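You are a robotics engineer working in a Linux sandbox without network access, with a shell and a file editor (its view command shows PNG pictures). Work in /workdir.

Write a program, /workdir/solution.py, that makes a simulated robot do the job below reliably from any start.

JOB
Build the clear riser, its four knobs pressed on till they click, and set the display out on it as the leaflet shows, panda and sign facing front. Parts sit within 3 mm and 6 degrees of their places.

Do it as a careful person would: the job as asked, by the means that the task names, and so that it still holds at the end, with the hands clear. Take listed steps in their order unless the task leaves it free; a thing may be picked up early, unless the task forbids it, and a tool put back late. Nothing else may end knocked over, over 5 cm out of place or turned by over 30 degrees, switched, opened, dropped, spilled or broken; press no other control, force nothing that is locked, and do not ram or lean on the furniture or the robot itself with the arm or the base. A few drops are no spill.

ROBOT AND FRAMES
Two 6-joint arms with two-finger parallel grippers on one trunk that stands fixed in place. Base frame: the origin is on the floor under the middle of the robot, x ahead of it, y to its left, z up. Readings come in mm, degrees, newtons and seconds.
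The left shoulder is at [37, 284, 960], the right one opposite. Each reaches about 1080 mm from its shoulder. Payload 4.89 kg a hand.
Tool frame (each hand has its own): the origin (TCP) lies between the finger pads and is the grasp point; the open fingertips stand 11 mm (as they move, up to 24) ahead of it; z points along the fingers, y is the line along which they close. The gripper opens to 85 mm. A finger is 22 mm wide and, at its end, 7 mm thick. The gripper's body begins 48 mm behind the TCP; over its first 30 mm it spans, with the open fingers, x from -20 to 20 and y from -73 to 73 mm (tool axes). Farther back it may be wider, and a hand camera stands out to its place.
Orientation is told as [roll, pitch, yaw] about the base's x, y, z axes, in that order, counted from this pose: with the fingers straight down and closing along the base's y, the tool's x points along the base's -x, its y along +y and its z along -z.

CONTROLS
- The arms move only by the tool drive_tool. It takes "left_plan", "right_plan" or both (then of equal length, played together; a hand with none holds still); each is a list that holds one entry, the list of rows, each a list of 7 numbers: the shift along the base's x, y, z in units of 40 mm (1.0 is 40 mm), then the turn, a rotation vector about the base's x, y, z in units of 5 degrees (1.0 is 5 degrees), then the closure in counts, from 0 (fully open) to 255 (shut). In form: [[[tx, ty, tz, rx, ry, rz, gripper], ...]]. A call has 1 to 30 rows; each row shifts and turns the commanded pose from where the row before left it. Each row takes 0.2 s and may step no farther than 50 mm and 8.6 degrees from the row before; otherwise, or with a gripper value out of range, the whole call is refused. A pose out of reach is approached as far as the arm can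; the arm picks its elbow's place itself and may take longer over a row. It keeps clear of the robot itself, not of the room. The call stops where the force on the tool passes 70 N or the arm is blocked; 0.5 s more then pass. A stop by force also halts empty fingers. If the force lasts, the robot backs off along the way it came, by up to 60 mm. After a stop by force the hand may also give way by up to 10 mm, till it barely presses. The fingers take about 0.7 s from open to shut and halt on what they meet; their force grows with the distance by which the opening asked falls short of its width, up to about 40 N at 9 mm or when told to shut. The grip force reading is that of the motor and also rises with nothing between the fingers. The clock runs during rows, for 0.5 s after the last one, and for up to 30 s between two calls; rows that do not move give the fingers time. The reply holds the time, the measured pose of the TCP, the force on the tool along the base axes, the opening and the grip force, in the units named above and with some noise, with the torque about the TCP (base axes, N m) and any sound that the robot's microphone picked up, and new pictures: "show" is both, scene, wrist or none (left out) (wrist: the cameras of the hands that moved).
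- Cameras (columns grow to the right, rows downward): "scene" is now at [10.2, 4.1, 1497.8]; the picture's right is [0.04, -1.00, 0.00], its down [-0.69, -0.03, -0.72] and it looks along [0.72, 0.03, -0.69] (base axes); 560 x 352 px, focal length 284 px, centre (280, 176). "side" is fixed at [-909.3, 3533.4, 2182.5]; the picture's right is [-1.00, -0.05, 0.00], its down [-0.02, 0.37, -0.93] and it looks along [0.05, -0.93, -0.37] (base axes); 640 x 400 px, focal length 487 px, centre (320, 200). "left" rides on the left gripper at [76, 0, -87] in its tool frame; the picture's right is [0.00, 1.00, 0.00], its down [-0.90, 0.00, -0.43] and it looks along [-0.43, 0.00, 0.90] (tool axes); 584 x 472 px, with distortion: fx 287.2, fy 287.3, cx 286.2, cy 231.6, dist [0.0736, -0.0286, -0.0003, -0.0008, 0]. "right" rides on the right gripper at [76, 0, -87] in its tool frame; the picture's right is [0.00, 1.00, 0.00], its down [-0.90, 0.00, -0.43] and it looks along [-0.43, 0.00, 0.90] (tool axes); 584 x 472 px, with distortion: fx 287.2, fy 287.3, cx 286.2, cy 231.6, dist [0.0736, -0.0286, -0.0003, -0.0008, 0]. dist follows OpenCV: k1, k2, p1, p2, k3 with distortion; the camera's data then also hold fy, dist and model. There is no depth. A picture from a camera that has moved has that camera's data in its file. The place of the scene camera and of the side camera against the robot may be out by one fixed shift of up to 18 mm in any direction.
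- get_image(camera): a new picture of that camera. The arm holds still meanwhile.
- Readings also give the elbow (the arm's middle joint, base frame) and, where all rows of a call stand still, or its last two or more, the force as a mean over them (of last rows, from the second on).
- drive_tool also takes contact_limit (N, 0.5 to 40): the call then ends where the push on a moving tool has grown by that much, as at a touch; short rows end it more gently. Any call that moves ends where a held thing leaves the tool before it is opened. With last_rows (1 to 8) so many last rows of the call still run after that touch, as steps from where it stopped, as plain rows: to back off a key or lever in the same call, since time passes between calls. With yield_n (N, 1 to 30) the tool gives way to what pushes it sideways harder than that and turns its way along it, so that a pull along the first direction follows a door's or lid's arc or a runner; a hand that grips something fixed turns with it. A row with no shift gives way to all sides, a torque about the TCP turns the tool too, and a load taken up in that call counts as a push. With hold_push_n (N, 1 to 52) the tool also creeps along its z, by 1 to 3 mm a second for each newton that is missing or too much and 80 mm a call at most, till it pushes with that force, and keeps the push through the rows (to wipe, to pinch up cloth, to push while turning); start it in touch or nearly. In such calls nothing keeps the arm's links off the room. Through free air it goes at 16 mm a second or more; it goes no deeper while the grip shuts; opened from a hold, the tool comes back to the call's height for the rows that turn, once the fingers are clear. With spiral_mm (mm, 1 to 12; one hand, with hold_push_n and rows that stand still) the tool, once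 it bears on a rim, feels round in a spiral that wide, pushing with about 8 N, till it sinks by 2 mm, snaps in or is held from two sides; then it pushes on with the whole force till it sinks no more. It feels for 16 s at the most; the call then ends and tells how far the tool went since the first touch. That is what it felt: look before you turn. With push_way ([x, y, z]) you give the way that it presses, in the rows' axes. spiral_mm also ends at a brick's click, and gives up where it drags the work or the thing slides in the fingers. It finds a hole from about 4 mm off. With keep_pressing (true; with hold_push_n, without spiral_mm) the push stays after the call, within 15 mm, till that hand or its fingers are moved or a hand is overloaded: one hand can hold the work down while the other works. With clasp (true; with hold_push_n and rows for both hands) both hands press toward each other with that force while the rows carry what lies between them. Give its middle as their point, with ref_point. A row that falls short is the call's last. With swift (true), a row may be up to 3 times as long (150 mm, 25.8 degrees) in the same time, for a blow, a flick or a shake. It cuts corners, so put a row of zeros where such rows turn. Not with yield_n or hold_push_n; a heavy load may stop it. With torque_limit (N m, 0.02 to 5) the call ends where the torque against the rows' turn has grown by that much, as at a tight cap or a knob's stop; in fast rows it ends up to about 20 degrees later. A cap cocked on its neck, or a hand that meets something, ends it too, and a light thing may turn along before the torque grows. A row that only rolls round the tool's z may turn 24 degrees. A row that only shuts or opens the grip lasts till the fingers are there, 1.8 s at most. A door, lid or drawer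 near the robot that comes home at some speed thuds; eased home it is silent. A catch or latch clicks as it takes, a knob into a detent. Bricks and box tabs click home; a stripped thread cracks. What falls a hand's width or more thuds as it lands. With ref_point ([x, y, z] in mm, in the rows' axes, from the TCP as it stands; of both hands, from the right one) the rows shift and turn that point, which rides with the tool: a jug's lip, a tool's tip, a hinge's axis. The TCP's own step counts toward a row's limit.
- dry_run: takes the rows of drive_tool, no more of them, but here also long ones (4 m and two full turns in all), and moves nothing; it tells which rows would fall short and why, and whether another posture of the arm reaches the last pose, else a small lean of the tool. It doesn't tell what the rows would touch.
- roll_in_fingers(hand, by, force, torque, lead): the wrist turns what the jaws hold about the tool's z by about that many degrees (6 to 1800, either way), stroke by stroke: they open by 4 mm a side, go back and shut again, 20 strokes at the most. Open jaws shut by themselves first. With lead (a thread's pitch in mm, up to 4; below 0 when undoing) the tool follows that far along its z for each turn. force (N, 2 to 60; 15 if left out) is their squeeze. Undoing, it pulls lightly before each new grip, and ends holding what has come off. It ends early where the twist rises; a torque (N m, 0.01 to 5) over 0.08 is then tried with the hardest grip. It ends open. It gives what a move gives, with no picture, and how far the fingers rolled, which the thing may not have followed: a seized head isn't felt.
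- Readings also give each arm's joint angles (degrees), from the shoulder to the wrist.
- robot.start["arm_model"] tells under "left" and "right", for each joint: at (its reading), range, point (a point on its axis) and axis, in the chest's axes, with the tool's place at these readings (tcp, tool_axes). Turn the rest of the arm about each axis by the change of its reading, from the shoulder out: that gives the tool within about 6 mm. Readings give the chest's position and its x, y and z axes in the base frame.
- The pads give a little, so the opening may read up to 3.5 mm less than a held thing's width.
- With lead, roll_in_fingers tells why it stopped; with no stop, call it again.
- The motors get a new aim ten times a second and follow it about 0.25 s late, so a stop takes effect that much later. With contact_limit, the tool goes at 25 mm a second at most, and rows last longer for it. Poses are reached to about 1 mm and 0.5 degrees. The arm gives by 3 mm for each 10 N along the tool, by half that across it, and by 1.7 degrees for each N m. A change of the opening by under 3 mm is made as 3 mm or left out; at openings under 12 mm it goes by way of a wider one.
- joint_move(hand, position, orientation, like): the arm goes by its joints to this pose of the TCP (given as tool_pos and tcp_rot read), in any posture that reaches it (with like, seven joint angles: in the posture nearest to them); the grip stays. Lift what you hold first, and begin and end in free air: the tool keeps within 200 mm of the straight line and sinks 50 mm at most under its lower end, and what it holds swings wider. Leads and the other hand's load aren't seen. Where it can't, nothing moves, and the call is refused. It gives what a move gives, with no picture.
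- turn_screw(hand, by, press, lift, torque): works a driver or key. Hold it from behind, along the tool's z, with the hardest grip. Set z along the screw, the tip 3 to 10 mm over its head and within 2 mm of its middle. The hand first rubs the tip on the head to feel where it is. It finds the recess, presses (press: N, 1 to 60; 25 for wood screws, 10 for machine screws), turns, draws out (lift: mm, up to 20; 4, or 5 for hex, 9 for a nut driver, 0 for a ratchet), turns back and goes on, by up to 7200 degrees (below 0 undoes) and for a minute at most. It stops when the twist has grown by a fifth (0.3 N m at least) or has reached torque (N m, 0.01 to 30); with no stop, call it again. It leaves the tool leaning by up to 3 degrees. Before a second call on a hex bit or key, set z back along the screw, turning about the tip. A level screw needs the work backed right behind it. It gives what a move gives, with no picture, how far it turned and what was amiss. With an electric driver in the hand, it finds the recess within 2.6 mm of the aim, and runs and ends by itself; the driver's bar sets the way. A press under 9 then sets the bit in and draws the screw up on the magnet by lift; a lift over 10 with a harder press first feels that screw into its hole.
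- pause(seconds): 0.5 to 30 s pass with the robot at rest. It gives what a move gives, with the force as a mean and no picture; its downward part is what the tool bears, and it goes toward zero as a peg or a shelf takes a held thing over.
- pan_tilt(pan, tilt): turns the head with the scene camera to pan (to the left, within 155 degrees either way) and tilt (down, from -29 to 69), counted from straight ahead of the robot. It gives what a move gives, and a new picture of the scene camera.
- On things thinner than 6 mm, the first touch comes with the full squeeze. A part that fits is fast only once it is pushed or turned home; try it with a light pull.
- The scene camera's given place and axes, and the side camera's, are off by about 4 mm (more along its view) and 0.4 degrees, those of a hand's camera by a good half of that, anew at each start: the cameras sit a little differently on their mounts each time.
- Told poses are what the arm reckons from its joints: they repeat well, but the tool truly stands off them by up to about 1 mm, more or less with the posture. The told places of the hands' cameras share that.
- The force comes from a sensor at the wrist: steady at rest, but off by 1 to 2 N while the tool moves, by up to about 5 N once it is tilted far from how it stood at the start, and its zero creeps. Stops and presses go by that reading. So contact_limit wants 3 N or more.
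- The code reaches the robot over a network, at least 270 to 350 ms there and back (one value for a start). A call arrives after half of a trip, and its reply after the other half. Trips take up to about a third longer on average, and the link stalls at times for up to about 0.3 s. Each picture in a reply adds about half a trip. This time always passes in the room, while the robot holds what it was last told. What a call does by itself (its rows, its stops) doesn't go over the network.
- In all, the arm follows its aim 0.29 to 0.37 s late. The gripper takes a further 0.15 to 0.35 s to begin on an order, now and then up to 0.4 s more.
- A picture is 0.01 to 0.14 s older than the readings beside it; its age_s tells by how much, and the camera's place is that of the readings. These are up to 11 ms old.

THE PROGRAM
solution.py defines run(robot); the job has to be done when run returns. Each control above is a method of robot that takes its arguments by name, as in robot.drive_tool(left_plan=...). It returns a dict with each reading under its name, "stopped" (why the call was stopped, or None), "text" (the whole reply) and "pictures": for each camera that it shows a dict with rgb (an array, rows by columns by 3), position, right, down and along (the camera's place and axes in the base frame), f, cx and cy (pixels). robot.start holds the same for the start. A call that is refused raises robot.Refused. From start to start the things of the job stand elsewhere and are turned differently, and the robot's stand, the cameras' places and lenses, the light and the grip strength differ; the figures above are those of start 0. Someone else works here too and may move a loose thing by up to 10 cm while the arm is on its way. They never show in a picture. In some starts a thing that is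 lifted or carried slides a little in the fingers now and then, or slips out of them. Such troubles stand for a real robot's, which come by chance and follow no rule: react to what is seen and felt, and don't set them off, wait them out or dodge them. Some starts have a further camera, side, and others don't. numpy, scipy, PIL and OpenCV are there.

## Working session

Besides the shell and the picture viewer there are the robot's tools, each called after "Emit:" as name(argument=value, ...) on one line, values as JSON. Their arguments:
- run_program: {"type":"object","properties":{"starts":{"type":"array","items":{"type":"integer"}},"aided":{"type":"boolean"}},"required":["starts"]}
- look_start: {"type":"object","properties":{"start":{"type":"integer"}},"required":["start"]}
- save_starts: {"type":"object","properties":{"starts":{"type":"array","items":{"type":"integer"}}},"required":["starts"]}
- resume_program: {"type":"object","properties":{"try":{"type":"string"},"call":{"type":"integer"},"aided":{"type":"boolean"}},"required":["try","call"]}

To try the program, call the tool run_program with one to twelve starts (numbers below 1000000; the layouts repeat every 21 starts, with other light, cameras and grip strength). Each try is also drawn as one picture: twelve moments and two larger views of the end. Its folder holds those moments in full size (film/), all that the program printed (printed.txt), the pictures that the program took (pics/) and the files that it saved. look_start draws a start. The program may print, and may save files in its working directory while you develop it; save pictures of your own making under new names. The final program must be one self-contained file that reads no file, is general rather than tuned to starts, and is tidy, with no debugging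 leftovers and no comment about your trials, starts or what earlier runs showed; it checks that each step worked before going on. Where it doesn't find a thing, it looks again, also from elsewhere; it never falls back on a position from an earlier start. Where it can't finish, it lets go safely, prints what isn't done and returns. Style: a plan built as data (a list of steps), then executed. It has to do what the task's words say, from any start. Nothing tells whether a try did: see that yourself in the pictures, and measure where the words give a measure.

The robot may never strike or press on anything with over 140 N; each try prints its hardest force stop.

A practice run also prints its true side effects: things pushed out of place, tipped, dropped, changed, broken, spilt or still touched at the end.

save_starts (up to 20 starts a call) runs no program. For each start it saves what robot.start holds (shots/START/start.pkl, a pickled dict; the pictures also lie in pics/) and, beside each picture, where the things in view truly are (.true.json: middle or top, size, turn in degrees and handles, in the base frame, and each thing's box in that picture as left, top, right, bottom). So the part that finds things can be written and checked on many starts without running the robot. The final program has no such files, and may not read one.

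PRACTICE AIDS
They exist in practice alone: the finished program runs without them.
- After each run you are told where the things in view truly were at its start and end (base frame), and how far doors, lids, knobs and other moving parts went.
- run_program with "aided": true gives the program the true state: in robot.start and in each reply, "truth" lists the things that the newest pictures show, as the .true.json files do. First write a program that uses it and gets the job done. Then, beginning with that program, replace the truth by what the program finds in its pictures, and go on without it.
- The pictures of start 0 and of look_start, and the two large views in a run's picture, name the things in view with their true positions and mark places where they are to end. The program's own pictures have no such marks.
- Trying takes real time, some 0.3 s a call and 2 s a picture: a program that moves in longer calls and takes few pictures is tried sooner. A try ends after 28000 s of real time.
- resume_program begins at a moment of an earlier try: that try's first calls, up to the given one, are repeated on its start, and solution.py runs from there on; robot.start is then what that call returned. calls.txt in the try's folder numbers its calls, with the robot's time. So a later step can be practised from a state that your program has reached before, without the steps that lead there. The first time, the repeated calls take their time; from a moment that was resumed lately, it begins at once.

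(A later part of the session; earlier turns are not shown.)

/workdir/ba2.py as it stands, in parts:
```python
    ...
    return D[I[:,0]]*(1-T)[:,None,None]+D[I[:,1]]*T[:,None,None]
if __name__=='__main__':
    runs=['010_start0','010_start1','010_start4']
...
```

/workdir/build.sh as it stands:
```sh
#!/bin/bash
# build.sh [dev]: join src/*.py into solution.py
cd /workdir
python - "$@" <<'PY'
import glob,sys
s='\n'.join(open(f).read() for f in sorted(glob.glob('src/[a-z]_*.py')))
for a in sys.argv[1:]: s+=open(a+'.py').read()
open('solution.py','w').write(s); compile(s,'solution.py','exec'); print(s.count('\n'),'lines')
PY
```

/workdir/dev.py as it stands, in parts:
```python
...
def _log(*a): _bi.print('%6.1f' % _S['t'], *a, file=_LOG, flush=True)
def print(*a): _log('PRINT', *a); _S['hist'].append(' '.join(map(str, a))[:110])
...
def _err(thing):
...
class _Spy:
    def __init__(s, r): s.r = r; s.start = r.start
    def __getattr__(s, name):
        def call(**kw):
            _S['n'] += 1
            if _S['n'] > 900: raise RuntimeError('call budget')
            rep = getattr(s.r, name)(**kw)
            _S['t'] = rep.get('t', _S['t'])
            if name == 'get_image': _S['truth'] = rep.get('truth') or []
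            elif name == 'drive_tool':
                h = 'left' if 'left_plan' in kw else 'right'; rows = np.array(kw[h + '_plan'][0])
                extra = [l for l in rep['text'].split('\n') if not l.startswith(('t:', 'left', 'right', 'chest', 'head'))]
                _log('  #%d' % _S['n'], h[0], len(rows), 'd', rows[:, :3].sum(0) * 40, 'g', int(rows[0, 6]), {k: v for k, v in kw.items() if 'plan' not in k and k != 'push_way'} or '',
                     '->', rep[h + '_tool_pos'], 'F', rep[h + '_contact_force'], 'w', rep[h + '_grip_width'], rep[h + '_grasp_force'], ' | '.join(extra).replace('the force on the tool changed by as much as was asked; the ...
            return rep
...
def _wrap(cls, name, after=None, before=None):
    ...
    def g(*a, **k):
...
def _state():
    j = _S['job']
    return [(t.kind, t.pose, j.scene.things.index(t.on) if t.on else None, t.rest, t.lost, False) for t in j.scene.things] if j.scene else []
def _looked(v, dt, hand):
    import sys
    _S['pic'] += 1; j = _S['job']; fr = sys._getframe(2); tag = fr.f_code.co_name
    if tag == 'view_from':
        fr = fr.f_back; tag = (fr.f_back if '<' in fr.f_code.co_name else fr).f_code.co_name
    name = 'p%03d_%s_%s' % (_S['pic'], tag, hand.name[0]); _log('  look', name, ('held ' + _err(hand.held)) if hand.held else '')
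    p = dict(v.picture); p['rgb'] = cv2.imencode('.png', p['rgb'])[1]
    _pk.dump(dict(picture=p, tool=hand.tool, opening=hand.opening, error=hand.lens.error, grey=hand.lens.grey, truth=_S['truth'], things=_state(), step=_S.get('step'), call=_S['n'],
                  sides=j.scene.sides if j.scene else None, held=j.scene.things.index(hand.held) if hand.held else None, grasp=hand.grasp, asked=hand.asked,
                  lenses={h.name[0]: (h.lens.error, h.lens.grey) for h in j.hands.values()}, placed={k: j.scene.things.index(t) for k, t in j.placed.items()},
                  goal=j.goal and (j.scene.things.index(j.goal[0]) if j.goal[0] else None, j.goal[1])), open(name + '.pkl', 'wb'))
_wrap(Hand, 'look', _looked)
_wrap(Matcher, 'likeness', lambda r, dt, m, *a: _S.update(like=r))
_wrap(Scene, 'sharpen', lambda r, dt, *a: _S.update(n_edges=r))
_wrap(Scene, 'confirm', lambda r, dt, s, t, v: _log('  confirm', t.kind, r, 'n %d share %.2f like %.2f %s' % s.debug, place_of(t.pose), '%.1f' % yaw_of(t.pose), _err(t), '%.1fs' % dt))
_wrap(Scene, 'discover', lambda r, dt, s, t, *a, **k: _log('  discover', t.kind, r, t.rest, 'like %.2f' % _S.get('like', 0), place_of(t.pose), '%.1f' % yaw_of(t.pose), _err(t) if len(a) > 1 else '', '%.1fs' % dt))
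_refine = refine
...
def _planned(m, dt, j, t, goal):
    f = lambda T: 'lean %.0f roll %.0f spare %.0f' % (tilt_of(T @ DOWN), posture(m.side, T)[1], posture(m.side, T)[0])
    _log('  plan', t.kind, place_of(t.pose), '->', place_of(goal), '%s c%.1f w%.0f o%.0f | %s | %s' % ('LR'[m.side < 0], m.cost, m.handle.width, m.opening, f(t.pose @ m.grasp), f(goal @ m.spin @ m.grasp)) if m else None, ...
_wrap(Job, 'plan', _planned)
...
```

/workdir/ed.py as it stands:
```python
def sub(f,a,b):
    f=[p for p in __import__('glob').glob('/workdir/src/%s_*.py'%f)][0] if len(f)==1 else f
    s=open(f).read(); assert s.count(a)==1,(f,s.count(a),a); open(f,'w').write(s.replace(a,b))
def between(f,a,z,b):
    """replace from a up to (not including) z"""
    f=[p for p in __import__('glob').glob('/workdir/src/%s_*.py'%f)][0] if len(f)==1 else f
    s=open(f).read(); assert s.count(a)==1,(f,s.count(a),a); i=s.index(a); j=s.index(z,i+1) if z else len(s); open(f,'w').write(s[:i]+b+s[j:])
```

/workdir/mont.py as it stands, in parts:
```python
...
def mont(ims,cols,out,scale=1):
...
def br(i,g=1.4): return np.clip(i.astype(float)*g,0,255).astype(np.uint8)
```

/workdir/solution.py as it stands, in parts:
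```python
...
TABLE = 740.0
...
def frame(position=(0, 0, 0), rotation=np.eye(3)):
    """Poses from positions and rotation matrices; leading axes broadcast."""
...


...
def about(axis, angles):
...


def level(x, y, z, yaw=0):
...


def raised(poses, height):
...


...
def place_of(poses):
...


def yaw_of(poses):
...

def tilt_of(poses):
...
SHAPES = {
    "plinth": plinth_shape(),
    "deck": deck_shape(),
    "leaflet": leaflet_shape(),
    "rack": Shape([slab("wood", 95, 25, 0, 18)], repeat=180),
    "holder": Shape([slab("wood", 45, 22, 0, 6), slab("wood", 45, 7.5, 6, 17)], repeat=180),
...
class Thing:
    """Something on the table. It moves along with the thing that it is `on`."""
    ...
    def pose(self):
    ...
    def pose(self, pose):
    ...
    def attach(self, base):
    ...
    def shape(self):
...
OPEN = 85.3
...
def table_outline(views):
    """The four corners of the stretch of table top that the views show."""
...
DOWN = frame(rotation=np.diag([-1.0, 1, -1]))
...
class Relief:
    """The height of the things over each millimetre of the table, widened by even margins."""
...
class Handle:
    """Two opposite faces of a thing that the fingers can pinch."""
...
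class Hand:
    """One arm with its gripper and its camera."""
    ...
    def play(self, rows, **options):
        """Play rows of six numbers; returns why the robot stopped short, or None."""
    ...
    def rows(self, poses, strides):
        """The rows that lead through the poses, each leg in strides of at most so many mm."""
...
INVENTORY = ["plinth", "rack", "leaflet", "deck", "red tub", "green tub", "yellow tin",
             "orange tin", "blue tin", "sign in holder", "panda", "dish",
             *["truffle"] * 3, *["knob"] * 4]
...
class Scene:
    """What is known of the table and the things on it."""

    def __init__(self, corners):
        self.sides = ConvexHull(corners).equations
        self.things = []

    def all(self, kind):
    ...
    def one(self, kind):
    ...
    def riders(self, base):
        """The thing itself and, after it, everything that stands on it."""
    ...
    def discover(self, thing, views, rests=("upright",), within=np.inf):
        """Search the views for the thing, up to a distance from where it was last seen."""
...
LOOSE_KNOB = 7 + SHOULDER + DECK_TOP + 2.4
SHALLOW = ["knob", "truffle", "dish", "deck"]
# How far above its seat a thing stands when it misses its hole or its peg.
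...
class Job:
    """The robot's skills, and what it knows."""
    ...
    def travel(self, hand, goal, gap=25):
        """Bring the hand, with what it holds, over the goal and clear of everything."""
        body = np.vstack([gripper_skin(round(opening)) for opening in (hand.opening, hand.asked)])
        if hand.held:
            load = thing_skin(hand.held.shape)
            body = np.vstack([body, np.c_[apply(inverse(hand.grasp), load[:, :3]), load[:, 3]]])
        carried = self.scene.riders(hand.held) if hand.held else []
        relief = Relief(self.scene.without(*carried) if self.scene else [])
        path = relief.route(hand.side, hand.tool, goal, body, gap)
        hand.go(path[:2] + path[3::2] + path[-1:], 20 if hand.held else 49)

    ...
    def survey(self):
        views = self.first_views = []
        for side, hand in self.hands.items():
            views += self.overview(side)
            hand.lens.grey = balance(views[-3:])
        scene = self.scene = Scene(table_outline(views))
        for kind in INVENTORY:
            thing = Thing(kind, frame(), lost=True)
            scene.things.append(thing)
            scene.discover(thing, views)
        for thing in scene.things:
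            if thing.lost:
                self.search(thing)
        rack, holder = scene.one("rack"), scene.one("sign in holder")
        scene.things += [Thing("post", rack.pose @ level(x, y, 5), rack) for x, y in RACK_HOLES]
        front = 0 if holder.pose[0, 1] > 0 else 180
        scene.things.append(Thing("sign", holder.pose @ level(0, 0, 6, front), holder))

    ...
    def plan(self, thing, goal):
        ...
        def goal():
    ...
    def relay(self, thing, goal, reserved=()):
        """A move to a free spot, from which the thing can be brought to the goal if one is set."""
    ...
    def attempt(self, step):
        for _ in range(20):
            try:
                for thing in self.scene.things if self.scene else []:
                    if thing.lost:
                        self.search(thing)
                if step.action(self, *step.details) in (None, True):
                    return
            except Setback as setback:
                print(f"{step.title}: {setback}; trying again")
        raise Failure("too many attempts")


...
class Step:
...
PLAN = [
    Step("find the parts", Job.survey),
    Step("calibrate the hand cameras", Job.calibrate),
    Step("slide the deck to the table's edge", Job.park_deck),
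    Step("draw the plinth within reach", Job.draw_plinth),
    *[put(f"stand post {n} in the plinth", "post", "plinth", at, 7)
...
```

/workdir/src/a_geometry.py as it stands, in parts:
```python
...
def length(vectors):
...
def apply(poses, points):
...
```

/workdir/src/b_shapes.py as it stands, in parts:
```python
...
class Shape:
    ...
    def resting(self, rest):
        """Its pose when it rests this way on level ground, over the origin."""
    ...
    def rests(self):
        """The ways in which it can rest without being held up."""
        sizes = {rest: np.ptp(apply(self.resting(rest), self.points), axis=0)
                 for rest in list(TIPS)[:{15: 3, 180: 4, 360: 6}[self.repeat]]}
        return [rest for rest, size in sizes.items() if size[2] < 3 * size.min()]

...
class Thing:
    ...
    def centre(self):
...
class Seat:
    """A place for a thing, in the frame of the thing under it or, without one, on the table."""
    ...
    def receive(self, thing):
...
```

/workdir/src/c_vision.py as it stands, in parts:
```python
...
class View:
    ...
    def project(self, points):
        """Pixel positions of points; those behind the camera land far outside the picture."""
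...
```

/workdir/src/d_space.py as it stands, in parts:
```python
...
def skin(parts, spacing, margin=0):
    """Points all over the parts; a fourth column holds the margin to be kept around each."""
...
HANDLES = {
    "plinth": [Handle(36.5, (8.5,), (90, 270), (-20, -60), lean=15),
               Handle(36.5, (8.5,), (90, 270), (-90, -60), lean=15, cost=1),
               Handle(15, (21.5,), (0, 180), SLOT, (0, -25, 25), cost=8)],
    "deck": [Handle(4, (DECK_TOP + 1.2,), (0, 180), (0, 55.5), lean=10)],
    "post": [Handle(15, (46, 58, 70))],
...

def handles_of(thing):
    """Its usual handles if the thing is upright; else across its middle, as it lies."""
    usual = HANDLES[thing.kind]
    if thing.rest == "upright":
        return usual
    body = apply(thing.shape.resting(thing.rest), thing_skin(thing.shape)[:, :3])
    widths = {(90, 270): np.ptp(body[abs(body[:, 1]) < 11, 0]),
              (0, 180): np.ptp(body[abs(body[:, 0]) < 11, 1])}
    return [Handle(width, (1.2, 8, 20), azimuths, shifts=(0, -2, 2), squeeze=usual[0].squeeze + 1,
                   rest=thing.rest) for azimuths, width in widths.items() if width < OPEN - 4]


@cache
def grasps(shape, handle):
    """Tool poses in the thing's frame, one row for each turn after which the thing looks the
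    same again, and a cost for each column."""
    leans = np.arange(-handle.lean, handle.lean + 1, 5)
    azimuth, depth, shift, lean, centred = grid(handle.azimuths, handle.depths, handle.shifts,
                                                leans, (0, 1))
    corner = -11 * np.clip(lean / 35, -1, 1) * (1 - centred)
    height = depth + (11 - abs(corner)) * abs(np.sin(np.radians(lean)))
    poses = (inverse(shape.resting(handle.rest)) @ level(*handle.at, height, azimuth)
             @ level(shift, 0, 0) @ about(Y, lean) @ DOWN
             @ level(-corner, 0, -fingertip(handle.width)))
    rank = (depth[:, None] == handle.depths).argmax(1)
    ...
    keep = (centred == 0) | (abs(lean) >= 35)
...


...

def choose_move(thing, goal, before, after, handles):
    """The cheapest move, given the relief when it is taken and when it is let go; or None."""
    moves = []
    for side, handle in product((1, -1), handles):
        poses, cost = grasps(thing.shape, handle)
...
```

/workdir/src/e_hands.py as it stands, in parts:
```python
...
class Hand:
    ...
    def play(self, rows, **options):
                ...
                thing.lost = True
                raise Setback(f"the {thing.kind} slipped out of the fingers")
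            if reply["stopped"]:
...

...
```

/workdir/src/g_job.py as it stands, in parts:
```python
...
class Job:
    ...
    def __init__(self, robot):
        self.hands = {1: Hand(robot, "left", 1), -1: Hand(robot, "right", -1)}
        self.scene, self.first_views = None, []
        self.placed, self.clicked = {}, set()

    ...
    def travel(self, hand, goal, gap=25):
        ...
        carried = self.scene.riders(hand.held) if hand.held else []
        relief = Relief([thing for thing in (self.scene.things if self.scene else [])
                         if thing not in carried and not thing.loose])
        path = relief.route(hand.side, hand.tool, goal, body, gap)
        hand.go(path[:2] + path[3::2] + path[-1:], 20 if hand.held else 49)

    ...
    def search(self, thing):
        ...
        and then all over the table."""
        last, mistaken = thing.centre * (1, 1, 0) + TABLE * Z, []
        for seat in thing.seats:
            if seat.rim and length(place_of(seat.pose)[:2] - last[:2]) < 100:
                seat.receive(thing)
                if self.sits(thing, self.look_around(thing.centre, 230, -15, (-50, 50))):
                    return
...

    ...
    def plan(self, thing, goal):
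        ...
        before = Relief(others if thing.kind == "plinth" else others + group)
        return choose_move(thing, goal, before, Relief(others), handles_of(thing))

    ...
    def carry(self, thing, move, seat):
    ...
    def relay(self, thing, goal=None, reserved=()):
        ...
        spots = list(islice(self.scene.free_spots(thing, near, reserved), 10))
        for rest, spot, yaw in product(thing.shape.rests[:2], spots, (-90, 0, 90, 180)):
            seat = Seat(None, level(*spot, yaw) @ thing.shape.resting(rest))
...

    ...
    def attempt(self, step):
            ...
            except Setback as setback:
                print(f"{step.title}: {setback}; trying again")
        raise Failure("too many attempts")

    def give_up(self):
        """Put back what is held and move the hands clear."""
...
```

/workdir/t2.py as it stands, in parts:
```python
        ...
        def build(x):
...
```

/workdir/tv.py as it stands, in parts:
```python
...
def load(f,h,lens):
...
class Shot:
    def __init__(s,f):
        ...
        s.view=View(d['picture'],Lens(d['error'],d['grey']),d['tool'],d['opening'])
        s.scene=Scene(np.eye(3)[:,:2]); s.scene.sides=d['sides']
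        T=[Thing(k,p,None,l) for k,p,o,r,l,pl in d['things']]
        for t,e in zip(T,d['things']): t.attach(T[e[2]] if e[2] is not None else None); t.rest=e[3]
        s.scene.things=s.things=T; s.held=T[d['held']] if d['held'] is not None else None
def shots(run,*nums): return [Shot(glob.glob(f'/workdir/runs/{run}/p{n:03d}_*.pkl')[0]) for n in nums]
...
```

```bash
cd /workdir && cat > x3.py <<'E'
from ed import *
sub('g','''        relief = Relief([thing for thing in (self.scene.things if self.scene else [])
                         if thing not in carried and not thing.loose])
''','''        relief = Relief([thing for thing in self.scene.things if thing not in carried])
''')
sub('g','carried = self.scene.riders(hand.held) if hand.held else []','carried = self.scene.riders(hand.held) if hand.held else []')
sub('g','self.scene, self.first_views = None, []','self.scene, self.first_views = Scene(), []')
sub('g','''        scene = self.scene = Scene(table_outline(views))
        for kind in INVENTORY:
            scene.things.append(Thing(kind, frame(), lost=True))
            scene.things[-1].lost = not scene.discover(scene.things[-1], views)
''','''        self.scene.sides = ConvexHull(table_outline(views)).equations
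        self.scene.things = [Thing(kind, frame(), lost=True) for kind in INVENTORY]
        for thing in self.scene.things:
            thing.lost = not self.scene.discover(thing, views)
''')
sub('g','for thing in self.scene.things if self.scene else []:','for thing in self.scene.things:')
sub('f','''    def __init__(self, corners):
        self.sides = ConvexHull(corners).equations
        self.things = []
''','''    def __init__(self):
        self.sides, self.things = None, []
''')
sub('g','''        last, mistaken = thing.centre * (1, 1, 0) + TABLE * Z, []
''','''        last, mistaken = thing.centre * (1, 1, 0) + TABLE * Z, []
        for hand in self.hands.values():
            if hand.tool[2, 3] < HIGH:
                self.travel(hand, raised(hand.tool, HIGH - hand.tool[2, 3]))
''')
sub('g','SHALLOW = [','HIGH = TABLE + 170                              # the fingers pass over any loose thing from here\nSHALLOW = [')
sub('g','''        for rest, spot, yaw in product(thing.shape.rests[:2], spots, (-90, 0, 90, 180)):''','''        rests = thing.shape.rests[:1 if thing.rest == "upright" else 2]
        for rest, spot, yaw in product(rests, spots, (-90, 0, 90, 180)):''')
# dev
sub('dev.py',"t.rest, t.lost, False) for t in j.scene.things] if j.scene else []","t.rest, t.lost, (t.rim, t.measured, [(_ix(s.base), s.place, s.rim) for s in t.seats])) for t in j.scene.things]\ndef _ix(t): return _S['job'].scene.things.index(t) if t else None")
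sub('dev.py',"goal=j.goal and (j.scene.things.index(j.goal[0]) if j.goal[0] else None, j.goal[1]))","handle=hand.handle and vars(hand.handle), clicked=[_ix(t) for t in j.clicked])")
sub('dev.py',"""    if tag == 'view_from':
        fr = fr.f_back; tag = (fr.f_back if '<' in fr.f_code.co_name else fr).f_code.co_name
""","""    while tag in ('view_from', 'look_around') or '<' in tag: fr = fr.f_back; tag = fr.f_code.co_name
""")
sub('dev.py',"'n %d share %.2f like %.2f %s' % s.debug","'n %d share %.2f like %.2f' % (*max(_S['fits'], key=lambda f: f[0]), _S.get('like', 0))")
sub('dev.py',"""_err(t), '%.1fs' % dt))
_wrap(Scene, 'discover'""","""_err(t)), lambda *a: _S.update(fits=[]))
_wrap(Scene, 'identify', lambda r, dt, s, t, *a: _log('  identify', t.kind, r, t.rest, place_of(t.pose), '%.1f' % yaw_of(t.pose), _err(t), '%.1fs' % dt))
_wrap(Scene, 'discover'""")
sub('dev.py',"_S.update(n_edges=r))","_S.setdefault('fits', []).append(r))")
sub('dev.py',"if _S['n'] > 900:","if _S['n'] > _S.get('budget', 1100):")
sub('dev.py',"_log('  plan', t.kind,","m and _log('  plan', t.kind, t.rest,")
sub('tv.py',"s.scene=Scene(np.eye(3)[:,:2])","s.scene=Scene()")
sub('tv.py',"T=[Thing(k,p,None,l) for","T=[Thing(k,p,lost=l) for")
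sub('tv.py',"t.rest=e[3]\n","t.rest=e[3]; t.rim,t.measured=e[5][:2] if e[5] else (0,False)\n")
open('rs.py','w').write('''"""rs.py RUN PICTURE [extra ...]: dev build that restores the job's state of that picture; prints the call to resume at"""
import sys,glob,pickle,base64,os,re
run,n=sys.argv[1],int(sys.argv[2]); f=glob.glob(f'/workdir/runs/{run}/p{n:03d}_*.pkl')[0]
d=pickle.load(open(f,'rb'))
st={k:d.get(k) for k in ('things','sides','held','grasp','step','placed','handle','asked','lenses','clicked')}; st['hand']=f[-5]
os.system('./build.sh dev')
open('solution.py','a').write(\'\'\'
import base64 as _b64
_ST = _pk.loads(_b64.b64decode(%r))
def _restore(robot):
    robot.start = robot.pause(seconds=0.5); job = Job(robot); _S['job'] = job; job.scene.sides = _ST['sides']
    T = job.scene.things = [Thing(k, p, lost=l) for k, p, o, r, l, pl in _ST['things']]
    at = lambda i: None if i is None else T[i]
    for t, e in zip(T, _ST['things']):
        t.attach(at(e[2])); t.rest = e[3]
        if e[5]: t.rim, t.measured, t.seats = *e[5][:2], [Seat(at(b), p, r) for b, p, r in e[5][2]]
        elif t.on: t.rim = {'post': 13, 'sign': 12, 'deck': 15, 'knob': 8.5}.get(t.kind, 14 * ('tin' in t.kind))
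    for h in job.hands.values():
        h.lens.error, h.lens.grey = _ST['lenses'][h.name[0]]; h.asked = h.opening
        if h.name[0] == _ST['hand'] and _ST['held'] is not None:
            h.held, h.grasp, h.asked, h.handle = T[_ST['held']], _ST['grasp'], _ST['asked'], Handle(**_ST['handle'])
    job.placed = {k: T[i] for k, i in (_ST['placed'] or {}).items()}; job.clicked = {T[i] for i in _ST['clicked'] or []}
    return job
def _extra(job, robot): pass
def _run(robot):
    job = _restore(robot)
    if _extra(job, robot): return
    for step in PLAN[[s.title for s in PLAN].index(_ST['step']):]:
        try: job.attempt(step)
        except Failure as f: job.give_up(); print('Stopped', f); return
    print('done')
\'\'\'%base64.b64encode(pickle.dumps(st)).decode()+''.join(open(a+'.py').read() for a in sys.argv[3:]))
print('resume at call',d['call'],d['step'])
''')
E
python x3.py && cat > drop.py <<'E'

# ---- test only: fumble on purpose, to practise the recovery
_FUMBLED = set(); _rng = np.random.default_rng(int(_time.time() * 1000) % 100000)
_FUMBLE = dict(knob=1, truffle=1)
_go = Hand.go
def _fumble(hand, poses, stride=30):
    t = hand.held
    if t and stride == 20 and t not in _FUMBLED and _rng.random() < _FUMBLE.get(t.kind.split()[-1], 0):
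        _FUMBLED.add(t); rows = hand.rows(poses, stride); k = int(_rng.integers(2, 6))
        hand.play(rows[:k])
        if t.kind in ('knob', 'truffle') or _S.get('tilt'):
            hand.play(hand.rows([raised(hand.tool, 10) @ about(Y, _rng.choice([-1, 1]) * _rng.uniform(25, 50))], 20))
        _log('FUMBLE', t.kind, place_of(t.pose)); asked = hand.asked; hand.held = None
        hand.asked = min(hand.opening + 10, OPEN); hand.play([np.zeros(6)] * 3); hand.asked = asked; hand.held = t; hand.play([np.zeros(6)] * 4)
    _FUMBLED.add(t) if t and stride == 20 else 0
    _go(hand, poses, stride)
Hand.go = _fumble
E
cat > tumb.py <<'E'

# ---- test only: move tumblers about on the table, with fumbles, to collect pictures
def _shuffle(job, kind, i):
    t = job.scene.all(kind)[i]
    if t in _FUMBLED and t.rest == 'upright' and t.on is None and not t.lost: return True
    if _S.get('tries', {}).get((kind, i), 0) > 3: return True
    _S.setdefault('tries', {})[kind, i] = _S.get('tries', {}).get((kind, i), 0) + 1
    job.carry(t, *job.relay(t, None, [Thing('knob', t.pose)] if t not in _FUMBLED else []))
    return False
PLAN[3:] = [Step(f'shuffle {k} {i}', _shuffle, (k, i)) for k, i in [('knob', 0), ('truffle', 0), ('knob', 1), ('truffle', 1), ('knob', 2), ('truffle', 2), ('knob', 3)]]
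E
./build.sh dev drop tumb && cat > t10.py <<'E'
from tv import *
s=shots('013_start0',55)[0]; job=Job.__new__(Job); job.scene=s.scene
for kind in ('knob','truffle','post','sign','red tub','panda','dish','blue tin'):
    print(kind,SHAPES[kind].rests)
    for rest in SHAPES[kind].rests:
        if rest=='upright': continue
        t=Thing(kind,level(700,-330,740,30)@SHAPES[kind].resting(rest)); t.rest=rest
        sc=Scene(); sc.sides=s.scene.sides; sc.things=[x for x in s.things if x.kind in('plinth','leaflet')]+[t]; job.scene=sc; t0=time.time()
        try:
            if 'upright' in t.shape.rests: m,seat=job.relay(t); g=seat.pose
            else: g=sc.one('plinth').pose@(level(163,-2.5,7) if kind=='post' else level(110,-60,20)); m=job.plan(t,g)
            w=Thing(kind,g); Seat(None,g).receive(w)
            print('  ',rest,'->',w.rest,m and 'c%.1f w%.1f lean %.0f %.0f'%(m.cost,m.handle.width,tilt_of(t.pose@m.grasp@DOWN),tilt_of(g@m.spin@m.grasp@DOWN)),m and place_of(g),'%.1fs'%(time.time()-t0))
        except Failure as e: print('  ',rest,e,'%.1fs'%(time.time()-t0))
E
python t10.py
```

```text
1854 lines
knob ['upright', 'on its side', 'upside down']
   on its side -> upright c12.7 w19.5 lean 45 45 [ 700. -330.  740.] 2.0s
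   upside down -> on its side c12.9 w19.5 lean 40 50 [ 700. -321.  750.] 6.9s
truffle ['upright', 'on its side', 'upside down']
   on its side -> upright c12.7 w20.7 lean 45 45 [ 700. -330.  740.] 2.1s
   upside down -> on its side c12.6 w21.0 lean 55 35 [ 700.  -320.2  750.7] 6.7s
post ['on its side']
   on its side -> upright c10.1 w12.7 lean 50 40 [ 794.3 -112.9  747. ] 1.1s
sign ['on its back', 'on its face']
   on its back -> upright c12.6 w80.0 lean 45 45 [736.7 -60.  760. ] 0.3s
   on its face -> upright None None 0.2s
red tub ['upright', 'on its side', 'upside down', 'on its back']
   on its side -> upright c15.3 w42.6 lean 35 55 [ 700. -330.  740.] 1.0s
   upside down -> on its side c11.5 w42.6 lean 55 35 [ 700. -286.  769.] 4.7s
   on its back -> upright c11.9 w54.8 lean 35 55 [ 700. -330.  740.] 1.2s
panda ['upright', 'on its side', 'upside down', 'on its back', 'on its face', 'on its other side']
   on its side -> upright c11.5 w37.2 lean 45 45 [ 700. -330.  740.] 5.2s
   upside down -> on its side c11.8 w52.6 lean 45 45 [ 700.  -290.5  766.3] 8.6s
   on its back -> upright c12.9 w38.2 lean 45 45 [ 700. -330.  740.] 5.2s
   on its face -> upright c14.0 w38.2 lean 40 50 [ 700. -330.  740.] 5.3s
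   on its other side -> upright c10.8 w37.2 lean 40 50 [ 700. -330.  740.] 4.8s
dish ['upright', 'on its side', 'upside down']
   on its side -> on its side c3.8 w16.8 lean 0 0 [ 700.  -320.   767.8] 4.1s
   upside down there is no way to take the dish 7.7s
blue tin ['upright', 'on its side', 'upside down']
   on its side -> upright c9.7 w35.6 lean 50 40 [ 700. -330.  740.] 1.5s
   upside down -> on its side c9.9 w36.6 lean 40 50 [ 700.  -299.2  758.3] 7.8s
```

```bash
cd /workdir && cat > x3.py <<'E'
from ed import *
between('d','def handles_of','@cache\ndef grasps','''@cache
def handles(kind, rest):
    """The usual handles of an upright thing; else those across its middle, as it lies."""
    if rest == "upright":
        return HANDLES[kind]
    body = apply(SHAPES[kind].resting(rest), skin(SHAPES[kind].parts, 0.3)[:, :3])
    widths = {(90, 270): np.ptp(body[abs(body[:, 1]) < 11, 0]),
              (0, 180): np.ptp(body[abs(body[:, 0]) < 11, 1])}
    return [Handle(width, (1.2, 8, 20), azimuths, shifts=(0, -2, 2), rest=rest,
                   squeeze=HANDLES[kind][0].squeeze + 1)
            for azimuths, width in widths.items() if width < OPEN - 4]


''')
sub('g','handles_of(thing))','handles(thing.kind, thing.rest))')
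sub('d','before, after, handles):','before, after, choices):')
sub('d','product((1, -1), handles)','product((1, -1), choices)')
sub('b','size[2] < 3 * size.min()','size[2] < 5.5 * size.min()')
sub('g','''        rests = thing.shape.rests[:1 if thing.rest == "upright" else 2]
''','''        rests = sorted((rest for rest in thing.shape.rests if rest != "upside down"),
                       key=lambda rest: rest == thing.rest != "upright")
''')
sub('g','''        for rest, spot, yaw in product(rests, spots, (-90, 0, 90, 180)):
''','''        for rest, spot, yaw in product(rests[:1] if thing.rest == "upright" else rests,
                                       spots, (-90, 0, 90, 180)):
''')
E
python x3.py && python t10.py | grep -v panda | tail -22 && ./build.sh dev drop tumb
```

```text
   upside down -> on its side c12.7 w21.4 lean 55 35 [ 700.  -320.2  750.7] 7.3s
post ['on its side']
   on its side -> upright c10.1 w15.0 lean 50 40 [ 794.3 -112.9  747. ] 1.2s
sign ['on its back', 'on its face']
   on its back -> upright c12.6 w80.0 lean 45 45 [736.7 -60.  760. ] 0.4s
   on its face -> upright None None 0.2s
red tub ['upright', 'on its side', 'upside down', 'on its back']
   on its side -> upright c15.3 w43.0 lean 35 55 [ 700. -330.  740.] 1.0s
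   upside down -> on its side c11.5 w46.0 lean 55 35 [ 700. -286.  769.] 5.5s
   on its back -> upright c11.9 w54.8 lean 35 55 [ 700. -330.  740.] 1.2s
   on its side -> upright c11.4 w38.0 lean 50 40 [ 700. -330.  740.] 7.2s
   upside down -> on its side c11.8 w52.6 lean 45 45 [ 700.  -290.5  766.3] 8.5s
   on its back -> upright c11.2 w43.6 lean 45 45 [ 700. -330.  740.] 6.3s
   on its face -> upright c12.3 w43.6 lean 35 55 [ 700. -330.  740.] 5.4s
   on its other side -> upright c10.8 w38.0 lean 40 50 [ 700. -330.  740.] 5.1s
dish ['upright', 'on its side', 'upside down', 'on its back']
   on its side -> on its back c11.6 w20.0 lean 45 45 [ 690.  -330.   790.8] 4.6s
   upside down -> on its back c9.9 w55.6 lean 50 40 [ 690.  -330.   790.8] 9.5s
   on its back -> upright c13.2 w55.6 lean 45 45 [ 700. -330.  740.] 0.2s
blue tin ['upright', 'on its side', 'upside down']
   on its side -> upright c9.7 w35.6 lean 50 40 [ 700. -330.  740.] 1.6s
   upside down -> on its side c9.9 w36.6 lean 40 50 [ 700.  -299.2  758.3] 8.6s
1857 lines
```

Emit:
run_program(starts=[0,7,6], aided=true)

```text
start 0: the program ran to its end; ended at 1319 s after 467 calls; force stops 0; side effects: none; picture: runs/014_start0/film.png
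truly, at the start (base frame, mm): riser plinth middle [903.0, 40.0, 756.0], turned -91.0 degrees; riser post middle [956.0, 454.0, 801.0], turned -89.0 degrees; riser post middle [956.0, 406.0, 801.0], turned -89.0 degrees; riser post middle [957.0, 358.0, 801.0], turned -89.0 degrees; riser post middle [958.0, 310.0, 801.0], turned -89.0 degrees; clear riser deck middle [688.0, 64.0, 755.0], turned 97.0 degrees; small cocoa tub middle [789.0, -239.0, 784.0], turned -104.0 degrees; small cocoa tub middle [968.0, -341.0, 784.0], turned 11.0 degrees; panda ornament middle [854.0, -469.0, 780.0], turned 110.0 degrees; oblong sweet dish middle [653.0, -201.0, 750.0], turned 82.0 degrees; foil truffle middle [660.0, -376.0, 750.0], turned 139.0 degrees; foil truffle middle [856.0, -224.0, 750.0], turned 96.0 degrees; foil truffle middle [882.0, -393.0, 750.0], turned -79.0 degrees; roast sample tin middle [784.0, 308.0, 771.0], turned -175.0 degrees; roast sample tin middle [787.0, 554.0, 771.0], turned 82.0 degrees; roast sample tin middle [705.0, 303.0, 771.0], turned 136.0 degrees
truly, at the end (base frame, mm): riser plinth middle [903.0, 40.0, 756.0], turned -91.0 degrees; riser post middle [956.0, 454.0, 801.0], turned -89.0 degrees; riser post middle [956.0, 406.0, 801.0], turned -89.0 degrees; riser post middle [957.0, 358.0, 801.0], turned -89.0 degrees; riser post middle [958.0, 310.0, 801.0], turned -89.0 degrees; clear riser deck middle [688.0, 64.0, 755.0], turned 97.0 degrees; small cocoa tub middle [789.0, -239.0, 784.0], turned -104.0 degrees; small cocoa tub middle [968.0, -341.0, 784.0], turned 11.0 degrees; panda ornament middle [854.0, -469.0, 780.0], turned 110.0 degrees; oblong sweet dish middle [653.0, -201.0, 750.0], turned 82.0 degrees; foil truffle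 middle [651.0, -321.0, 750.0], turned 91.0 degrees; foil truffle middle [880.0, -378.0, 751.0], turned -101.0 degrees; roast sample tin middle [784.0, 308.0, 771.0], turned -175.0 degrees; roast sample tin middle [787.0, 554.0, 771.0], turned 82.0 degrees; roast sample tin middle [705.0, 303.0, 771.0], turned 136.0 degrees; cocoa sign middle [791.0, -346.0, 776.0], turned -116.0 degrees
13 setbacks; ['The riser is built and the display is set out.']

start 7: the program ran to its end; ended at 1193 s after 438 calls; force stops 0; side effects: none; picture: runs/014_start7/film.png
truly, at the start (base frame, mm): riser plinth middle [865.0, -21.0, 756.0], turned -91.0 degrees; riser post middle [902.0, 451.0, 801.0], turned -87.0 degrees; riser post middle [904.0, 403.0, 801.0], turned -87.0 degrees; riser post middle [907.0, 355.0, 801.0], turned -87.0 degrees; riser post middle [909.0, 307.0, 801.0], turned -87.0 degrees; clear riser deck middle [678.0, 46.0, 755.0], turned -94.0 degrees; small cocoa tub middle [788.0, -397.0, 784.0], turned -48.0 degrees; small cocoa tub middle [656.0, -419.0, 784.0], turned -171.0 degrees; panda ornament middle [871.0, -351.0, 780.0], turned 104.0 degrees; oblong sweet dish middle [1058.0, -297.0, 750.0], turned 175.0 degrees; foil truffle middle [943.0, -277.0, 750.0], turned -143.0 degrees; foil truffle middle [1013.0, -386.0, 750.0], turned -180.0 degrees; foil truffle middle [912.0, -417.0, 750.0], turned -93.0 degrees; roast sample tin middle [694.0, 343.0, 771.0], turned 82.0 degrees; roast sample tin middle [696.0, 276.0, 771.0], turned -31.0 degrees; roast sample tin middle [807.0, 493.0, 771.0], turned -12.0 degrees
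truly, at the end (base frame, mm): riser plinth middle [865.0, -21.0, 756.0], turned -91.0 degrees; riser post middle [902.0, 451.0, 801.0], turned -87.0 degrees; riser post middle [904.0, 403.0, 801.0], turned -87.0 degrees; riser post middle [907.0, 355.0, 801.0], turned -87.0 degrees; riser post middle [909.0, 307.0, 801.0], turned -87.0 degrees; clear riser deck middle [678.0, 46.0, 755.0], turned -94.0 degrees; small cocoa tub middle [788.0, -397.0, 784.0], turned -48.0 degrees; small cocoa tub middle [656.0, -419.0, 784.0], turned -171.0 degrees; panda ornament middle [860.0, -355.0, 780.0], turned 106.0 degrees; oblong sweet dish middle [1058.0, -297.0, 750.0], turned 175.0 degrees; foil truffle middle [1012.0, -406.0, 750.0], turned 176.0 degrees; foil truffle middle [902.0, -394.0, 750.0], turned -122.0 degrees; roast sample tin middle [694.0, 343.0, 771.0], turned 82.0 degrees; roast sample tin middle [696.0, 276.0, 771.0], turned -31.0 degrees; roast sample tin middle [807.0, 494.0, 771.0], turned -12.0 degrees; cocoa sign middle [650.0, -258.0, 776.0], turned -102.0 degrees
10 setbacks; ['The riser is built and the display is set out.']

start 6: the program ran to its end; ended at 1336 s after 498 calls; force stops 0; side effects: none; picture: runs/014_start6/film.png
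truly, at the start (base frame, mm): riser plinth middle [885.0, -33.0, 756.0], turned -87.0 degrees; riser post middle [930.0, 358.0, 801.0], turned -88.0 degrees; riser post middle [931.0, 310.0, 801.0], turned -88.0 degrees; riser post middle [933.0, 262.0, 801.0], turned -88.0 degrees; riser post middle [934.0, 214.0, 801.0], turned -88.0 degrees; clear riser deck middle [672.0, -51.0, 755.0], turned -89.0 degrees; small cocoa tub middle [841.0, -503.0, 784.0], turned 95.0 degrees; small cocoa tub middle [850.0, -407.0, 784.0], turned -45.0 degrees; panda ornament middle [813.0, -302.0, 780.0], turned -164.0 degrees; oblong sweet dish middle [958.0, -344.0, 750.0], turned -30.0 degrees; foil truffle middle [699.0, -500.0, 750.0], turned 53.0 degrees; foil truffle middle [731.0, -312.0, 750.0], turned -170.0 degrees; foil truffle middle [777.0, -383.0, 750.0], turned 49.0 degrees; roast sample tin middle [737.0, 443.0, 771.0], turned -21.0 degrees; roast sample tin middle [761.0, 272.0, 771.0], turned 4.0 degrees; roast sample tin middle [680.0, 369.0, 771.0], turned 160.0 degrees
truly, at the end (base frame, mm): riser plinth middle [885.0, -33.0, 756.0], turned -87.0 degrees; riser post middle [930.0, 358.0, 801.0], turned -88.0 degrees; riser post middle [931.0, 310.0, 801.0], turned -88.0 degrees; riser post middle [933.0, 262.0, 801.0], turned -88.0 degrees; riser post middle [934.0, 214.0, 801.0], turned -88.0 degrees; clear riser deck middle [672.0, -51.0, 755.0], turned -89.0 degrees; small cocoa tub middle [841.0, -503.0, 784.0], turned 95.0 degrees; small cocoa tub middle [850.0, -407.0, 784.0], turned -45.0 degrees; panda ornament middle [813.0, -302.0, 780.0], turned -164.0 degrees; oblong sweet dish middle [958.0, -344.0, 750.0], turned -30.0 degrees;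 foil truffle middle [666.0, -559.0, 750.0], turned -175.0 degrees; foil truffle middle [680.0, -241.0, 750.0], turned 16.0 degrees; foil truffle middle [704.0, -252.0, 750.0], turned 3.0 degrees; roast sample tin middle [737.0, 442.0, 771.0], turned -21.0 degrees; roast sample tin middle [761.0, 272.0, 771.0], turned 4.0 degrees; roast sample tin middle [680.0, 369.0, 771.0], turned 160.0 degrees
14 setbacks; ['The riser is built and the display is set out.']
```

```bash
cd /workdir; for s in 0 7 6; do echo == $s; grep -E 'STEP|FUMBLE|PRINT|identify|calibrated' runs/014_start$s/log.txt | sed 's/  */ /g; s/shuffle [a-z]* [0-9]: //; s/; trying again//; s/slipped out of the fingers/out/' | cut -c1-130 | grep -v 'STEP\| out$' ; done
```

```text
== 0
 90.1 calibrated 0.16 [[-1.41, -1.52, 2.21, 0.07, 0.2, -0.26, -0.14], [2.24, 1.49, 0.56, 0.25, 0.13, 0.26, -0.32]]
 114.1 FUMBLE knob [848.1 354.8 785.6]
 156.5 identify knob True on its side [807.1 333.2 750. ] 41.0 no truth 0.7s
 218.5 identify knob True upright [860. 358.9 740. ] 0.0 no truth 0.7s
 246.7 FUMBLE truffle [ 873.3 -218.5 811.1]
 289.9 identify truffle True upright [ 915.1 -214.9 740. ] 0.0 err [-0.9 0.1 -0.2] yaw -0.0 tilt 0.0/0 0.7s
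 314.9 FUMBLE knob [875.8 493.7 768.4]
 357.9 identify knob True on its side [923.8 518.2 750. ] -133.7 no truth 0.7s
 413.9 identify knob True on its side [898.5 532.5 750. ] 86.9 no truth 0.7s
 464.3 identify knob True on its side [905.1 546.8 750. ] -136.4 no truth 0.7s
 519.2 identify knob True on its side [894.4 547.1 750. ] -76.2 no truth 0.7s
 544.7 FUMBLE truffle [ 904.7 -397.9 783.9]
 586.3 identify truffle True on its side [ 886.7 -340.4 750.7] 27.3 err [-0.6 0.1 -0.3] yaw 0.0 tilt 90.0/90 0.7s
 650.5 identify truffle True on its side [ 875.5 -383.2 750.7] 37.5 err [ 0.2 3.7 -0.3] yaw -0.0 tilt 90.0/90 0.7s
 669.8 PRINT the truffle has moved
 725.6 identify truffle True on its side [ 888.3 -379. 750.7] 167.0 err [-1.2 1.2 -0.3] yaw -0.0 tilt 90.0/90 0.7s
 749.6 FUMBLE knob [917.7 290.8 787.1]
 792.0 identify knob True on its side [874.1 283.8 750. ] -136.9 no truth 0.7s
 810.3 PRINT the fingers did not close on the knob as they should
 849.5 identify knob True on its side [874. 283.9 750. ] -135.3 no truth 0.6s
 868.3 PRINT the fingers did not close on the knob as they should
 907.9 identify knob True on its side [863.5 285.2 750. ] -53.9 no truth 0.7s
 966.1 identify knob True upright [922.2 293.5 740. ] 0.0 no truth 0.6s
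 990.2 FUMBLE truffle [ 669.3 -338.8 775.1]
1031.8 identify truffle True on its side [ 603.9 -319.3 750.7] -18.1 err [-0.8 -0.4 -0.3] yaw -0.0 tilt 90.0/90 0.6s
1081.1 identify truffle True upright [ 650.9 -321.4 740. ] 0.0 err [-0.1 -0.4 -0.2] yaw -0.0 tilt 0.0/0 0.7s
1093.6 PRINT the knob is not where it was
1131.6 identify knob True on its side [895.1 295.2 750. ] -134.2 no truth 0.7s
1149.7 PRINT the fingers did not close on the knob as they should
1189.1 identify knob True on its side [883.7 297. 750. ] -37.5 no truth 0.7s
1219.4 FUMBLE knob [867.4 330.9 797.9]
1262.6 identify knob True on its side [886.2 340.2 750. ] -133.9 no truth 0.6s
1279.5 PRINT the fingers did not close on the knob as they should
1318.5 identify knob True on its side [886.6 329.8 750. ] 138.8 no truth 0.6s
1318.5 PRINT The riser is built and the display is set out.
== 7
 86.2 calibrated 0.19 [[0.46, -0.02, 0.97, 0.01, 0.13, -0.58, -0.22], [-0.67, -1.33, 6.59, -0.22, 0.13, -0.68, -0.15]]
 112.2 FUMBLE knob [923. 256.1 789.1]
 154.1 identify knob True on its side [967.6 343.8 750. ] -135.5 err [ 0.2 -0.5 0. ] yaw 0.0 tilt 90.0/90 0.7s
 188.9 PRINT the fingers did not close on the knob as they should
 223.8 identify knob True on its side [967.5 344. 750. ] -134.9 err [ 0.1 -0.4 0. ] yaw 0.0 tilt 90.0/90 0.8s
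 290.4 identify knob True on its side [940. 237.5 750. ] -87.8 err [ 0.3 -0.5 0. ] yaw 0.0 tilt 90.0/90 0.7s
 347.8 identify knob True on its side [942.1 223. 750. ] 91.9 err [-0.2 1. 0. ] yaw 0.0 tilt 90.0/90 0.7s
 372.2 FUMBLE truffle [ 908.6 -401.7 772.1]
 412.3 identify truffle True upright [ 902.7 -394.5 740. ] 0.0 err [ 0.7 -0.5 -0.2] yaw 0.0 tilt 0.0/0 0.7s
 435.9 FUMBLE knob [803.3 251.7 769.8]
 476.7 identify knob True on its side [745.5 296.2 750. ] -9.2 no truth 0.6s
 535.7 identify knob True on its side [811.5 252.7 750. ] 90.0 no truth 0.7s
 583.8 identify knob True on its side [807.3 266.7 750. ] -57.5 no truth 0.6s
 630.7 identify knob True on its side [809. 252. 750.] 88.1 no truth 0.7s
 655.8 FUMBLE truffle [ 938. -261.1 770.2]
 695.4 identify truffle True upright [ 929.8 -249.7 740. ] 0.0 err [ 0.8 -0.7 -0.2] yaw 0.0 tilt 0.0/0 0.6s
 719.8 FUMBLE knob [771. 320.6 769.6]
 760.7 identify knob True on its side [835.8 360.7 750. ] 8.0 err [ 35.8 102.9 0. ] yaw -0.0 tilt 90.0/90 0.7s
 817.7 identify knob True on its side [810.8 352.3 750. ] 88.5 err [ 2.1 102.3 0. ] yaw -0.0 tilt 90.0/90 0.7s
 830.8 PRINT the fingers met something above the knob
 870.0 identify knob True on its side [811. 352.4 750. ] 89.1 err [ 2.1 102.4 0. ] yaw 0.0 tilt 90.0/90 0.6s
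 882.4 PRINT the fingers met something above the knob
 921.7 identify knob True on its side [810.7 352.4 750. ] 88.2 err [ 2. 102.4 0. ] yaw -0.0 tilt 90.0/90 0.6s
 945.3 FUMBLE truffle [1016.9 -409.7 776.2]
 985.8 identify truffle True upright [1011.8 -407. 740. ] 0.0 err [-0.2 -1. -0.2] yaw 0.0 tilt 0.0/0 0.6s
1008.1 FUMBLE knob [764.2 555.3 787.3]
1048.4 identify knob True on its side [736.8 518.8 750. ] -168.7 no truth 0.6s
1097.8 identify knob True on its side [726.7 513.4 750. ] 138.0 no truth 0.7s
1143.6 identify knob True on its side [717.9 511.4 750. ] 88.2 no truth 0.7s
1192.1 identify knob True upright [720.8 520.2 740. ] 0.0 no truth 0.6s
1192.1 PRINT The riser is built and the display is set out.
== 6
 88.4 calibrated 0.23 [[-0.79, -1.26, -1.28, -0.2, 0.44, -0.38, 1.22], [-0.54, -0.37, -1.28, 0.11, -0.08, -0.55, 0.23]]
 112.8 FUMBLE knob [842. 349.2 783.2]
 154.6 identify knob True on its side [772.2 299. 750. ] 53.1 err [-0.4 -0.8 1. ] yaw -0.0 tilt 90.0/0 0.7s
 215.1 identify knob True on its side [763.7 343.4 750. ] 42.6 err [ 0.3 -0.5 0. ] yaw -0.0 tilt 90.0/90 0.7s
 264.6 identify knob True upright [770.5 350. 740. ] 0.0 err [ 0.5 -1. 0. ] yaw -0.0 tilt 0.0/0 0.6s
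 290.6 FUMBLE truffle [ 690.5 -329.5 771.3]
 332.2 identify truffle True on its side [ 687.8 -288.9 750.7] -102.1 err [-0.3 0.6 0.7] yaw 0.0 tilt 90.0/96 0.6s
 356.2 PRINT the fingers did not close on the truffle as they should
 393.4 identify truffle True on its side [ 693.4 -300.1 750.7] 153.0 err [-1.3 2.4 0.7] yaw -0.0 tilt 90.0/96 0.7s
 452.0 identify truffle True on its side [ 683.5 -250.4 750.7] 111.7 err [-0.1 -0.3 0.7] yaw 0.0 tilt 90.0/96 0.7s
 469.1 PRINT the fingers did not close on the truffle as they should
 509.9 identify truffle True on its side [ 683.7 -250.7 750.7] 111.8 err [ 0.1 -0.6 0.7] yaw 0.0 tilt 90.0/96 0.6s
 534.1 FUMBLE knob [834.8 411. 766.9]
 577.1 identify knob True on its side [799.1 453.4 750. ] 133.0 err [-1. 0.9 0. ] yaw 0.0 tilt 90.0/90 0.7s
 598.6 PRINT the fingers did not close on the knob as they should
 635.8 identify knob True on its side [786.3 453. 750. ] 38.7 err [-0.7 -0.3 0. ] yaw -0.0 tilt 90.0/90 0.7s
 687.2 identify knob True on its side [810.4 469.8 750. ] 0.3 err [ 0.4 -1.2 0. ] yaw -0.0 tilt 90.0/90 0.7s
 746.6 identify knob True on its side [820.5 462.1 750. ] 87.8 err [-0.2 1.1 0. ] yaw -0.0 tilt 90.0/90 0.7s
 771.5 FUMBLE truffle [ 752.9 -350.1 792.9]
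 812.8 identify truffle True upright [ 703.8 -252. 740. ] 0.0 err [-0.2 0. -0.2] yaw -0.0 tilt 0.0/0 0.6s
 836.6 FUMBLE knob [865.5 219. 775.8]
 878.7 identify knob True on its side [765.1 189. 750. ] 43.7 err [ 1.6 -0.8 0. ] yaw 0.0 tilt 90.0/90 0.7s
 936.4 identify knob True on its side [721.1 207.9 750. ] -90.8 err [-0. -3.1 0. ] yaw -0.0 tilt 90.0/90 0.6s
 987.3 identify knob True on its side [728.4 195.7 750. ] 162.8 err [-1.2 -2.6 1. ] yaw -0.0 tilt 90.0/180 0.7s
1035.0 identify knob True on its side [726.1 192.7 750. ] 133.8 err [-0.1 -0.8 0. ] yaw 0.0 tilt 90.0/90 0.7s
1058.9 FUMBLE truffle [ 712.7 -523.4 778. ]
1099.4 identify truffle True on its side [ 667.2 -568.2 750.7] 89.3 err [ 0.3 -0.5 0.7] yaw -0.0 tilt 90.0/96 0.7s
1116.4 PRINT the fingers did not close on the truffle as they should
1156.6 identify truffle True on its side [ 666.1 -568.4 750.7] 85.3 err [-0.1 0.3 0.7] yaw 0.0 tilt 90.0/96 0.6s
1172.9 PRINT the fingers did not close on the truffle as they should
1212.9 identify truffle True on its side [ 666.8 -568.9 750.7] 87.5 err [ 0.2 -0.2 0.7] yaw -0.0 tilt 90.0/96 0.7s
1229.7 PRINT the fingers did not close on the truffle as they should
1269.4 identify truffle True on its side [ 666. -568.3 750.7] 88.2 err [0.3 0.5 0.7] yaw -0.0 tilt 90.0/96 0.6s
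1292.8 FUMBLE knob [844.6 287.5 765.9]
1335.2 identify knob True upright [797.4 305.3 740. ] 0.0 err [ 77.4 105.3 -1. ] yaw 0.0 tilt 0.0/90 0.6s
1335.2 PRINT The riser is built and the display is set out.
```

```bash
cd /workdir && cat > ex.py <<'E'
from tv import *
def sets(runs):
    out=[]
    for r in runs:
        fs=sorted(glob.glob(f'runs/{r}/p*examine*.pkl')); ids=[l.split() for l in open(f'runs/{r}/log.txt') if ' identify ' in l]
        lines=[l for l in open(f'runs/{r}/log.txt') if ' identify ' in l]
        for i,l in enumerate(lines):
            out.append((r,i,fs[4*i:4*i+4],l))
    return out
def load_set(e):
    r,i,fs,l=e; S=[Shot(f) for f in fs]; kind=l.split('identify ')[1].split(' True')[0].split(' False')[0]
    at=np.array(l.split('[')[1].split(']')[0].split(),float); sc=S[0].scene
    t=min(sc.all(kind),key=lambda t:length(t.centre[:2]-at[:2]))
    tr=[o for s in S for o in s.truth if kind in o['name'] and length(np.array(o['centre'][:2])-at[:2])<12]
    return S,sc,t,(tr[0] if tr else None)
def patch(v,c,size=130,k=2.4,g=1.5):
    m=v.project(c[None])[0]; h=size/2
    return br(cv2.warpAffine(v.picture['rgb'][...,::-1],np.array([[-k,0,h+k*m[0]],[0,-k,h+k*m[1]]]),(size,size),flags=cv2.INTER_CUBIC),g).copy()
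if __name__=='__main__':
    E=sets(['014_start0','014_start7','014_start6']); ims=[]
    for n in map(int,sys.argv[1:]):
        S,sc,t,tr=load_set(E[n]); row=[patch(s.view,t.centre) for s in S]
        cv2.putText(row[0],'%d t%s'%(n,tr and tr.get('tilt',0)),(2,12),0,.45,(255,255,0)); ims+=row
    mont(ims,12,'v/a.png'); print(len(E)); print(tr)
E
python ex.py 0 1 3 4 5 10 19 21 22 2 7 8 36 37 38 39 40 41 49 50 51
```

```text
60
{'name': 'riser knob', 'centre': [770.0, 196.0, 750.0], 'size': [20.0, 20.0, 18.0], 'yaw': -47.0, 'tilt': 90, 'foot_top_z': [737.0, 762.0]}
```

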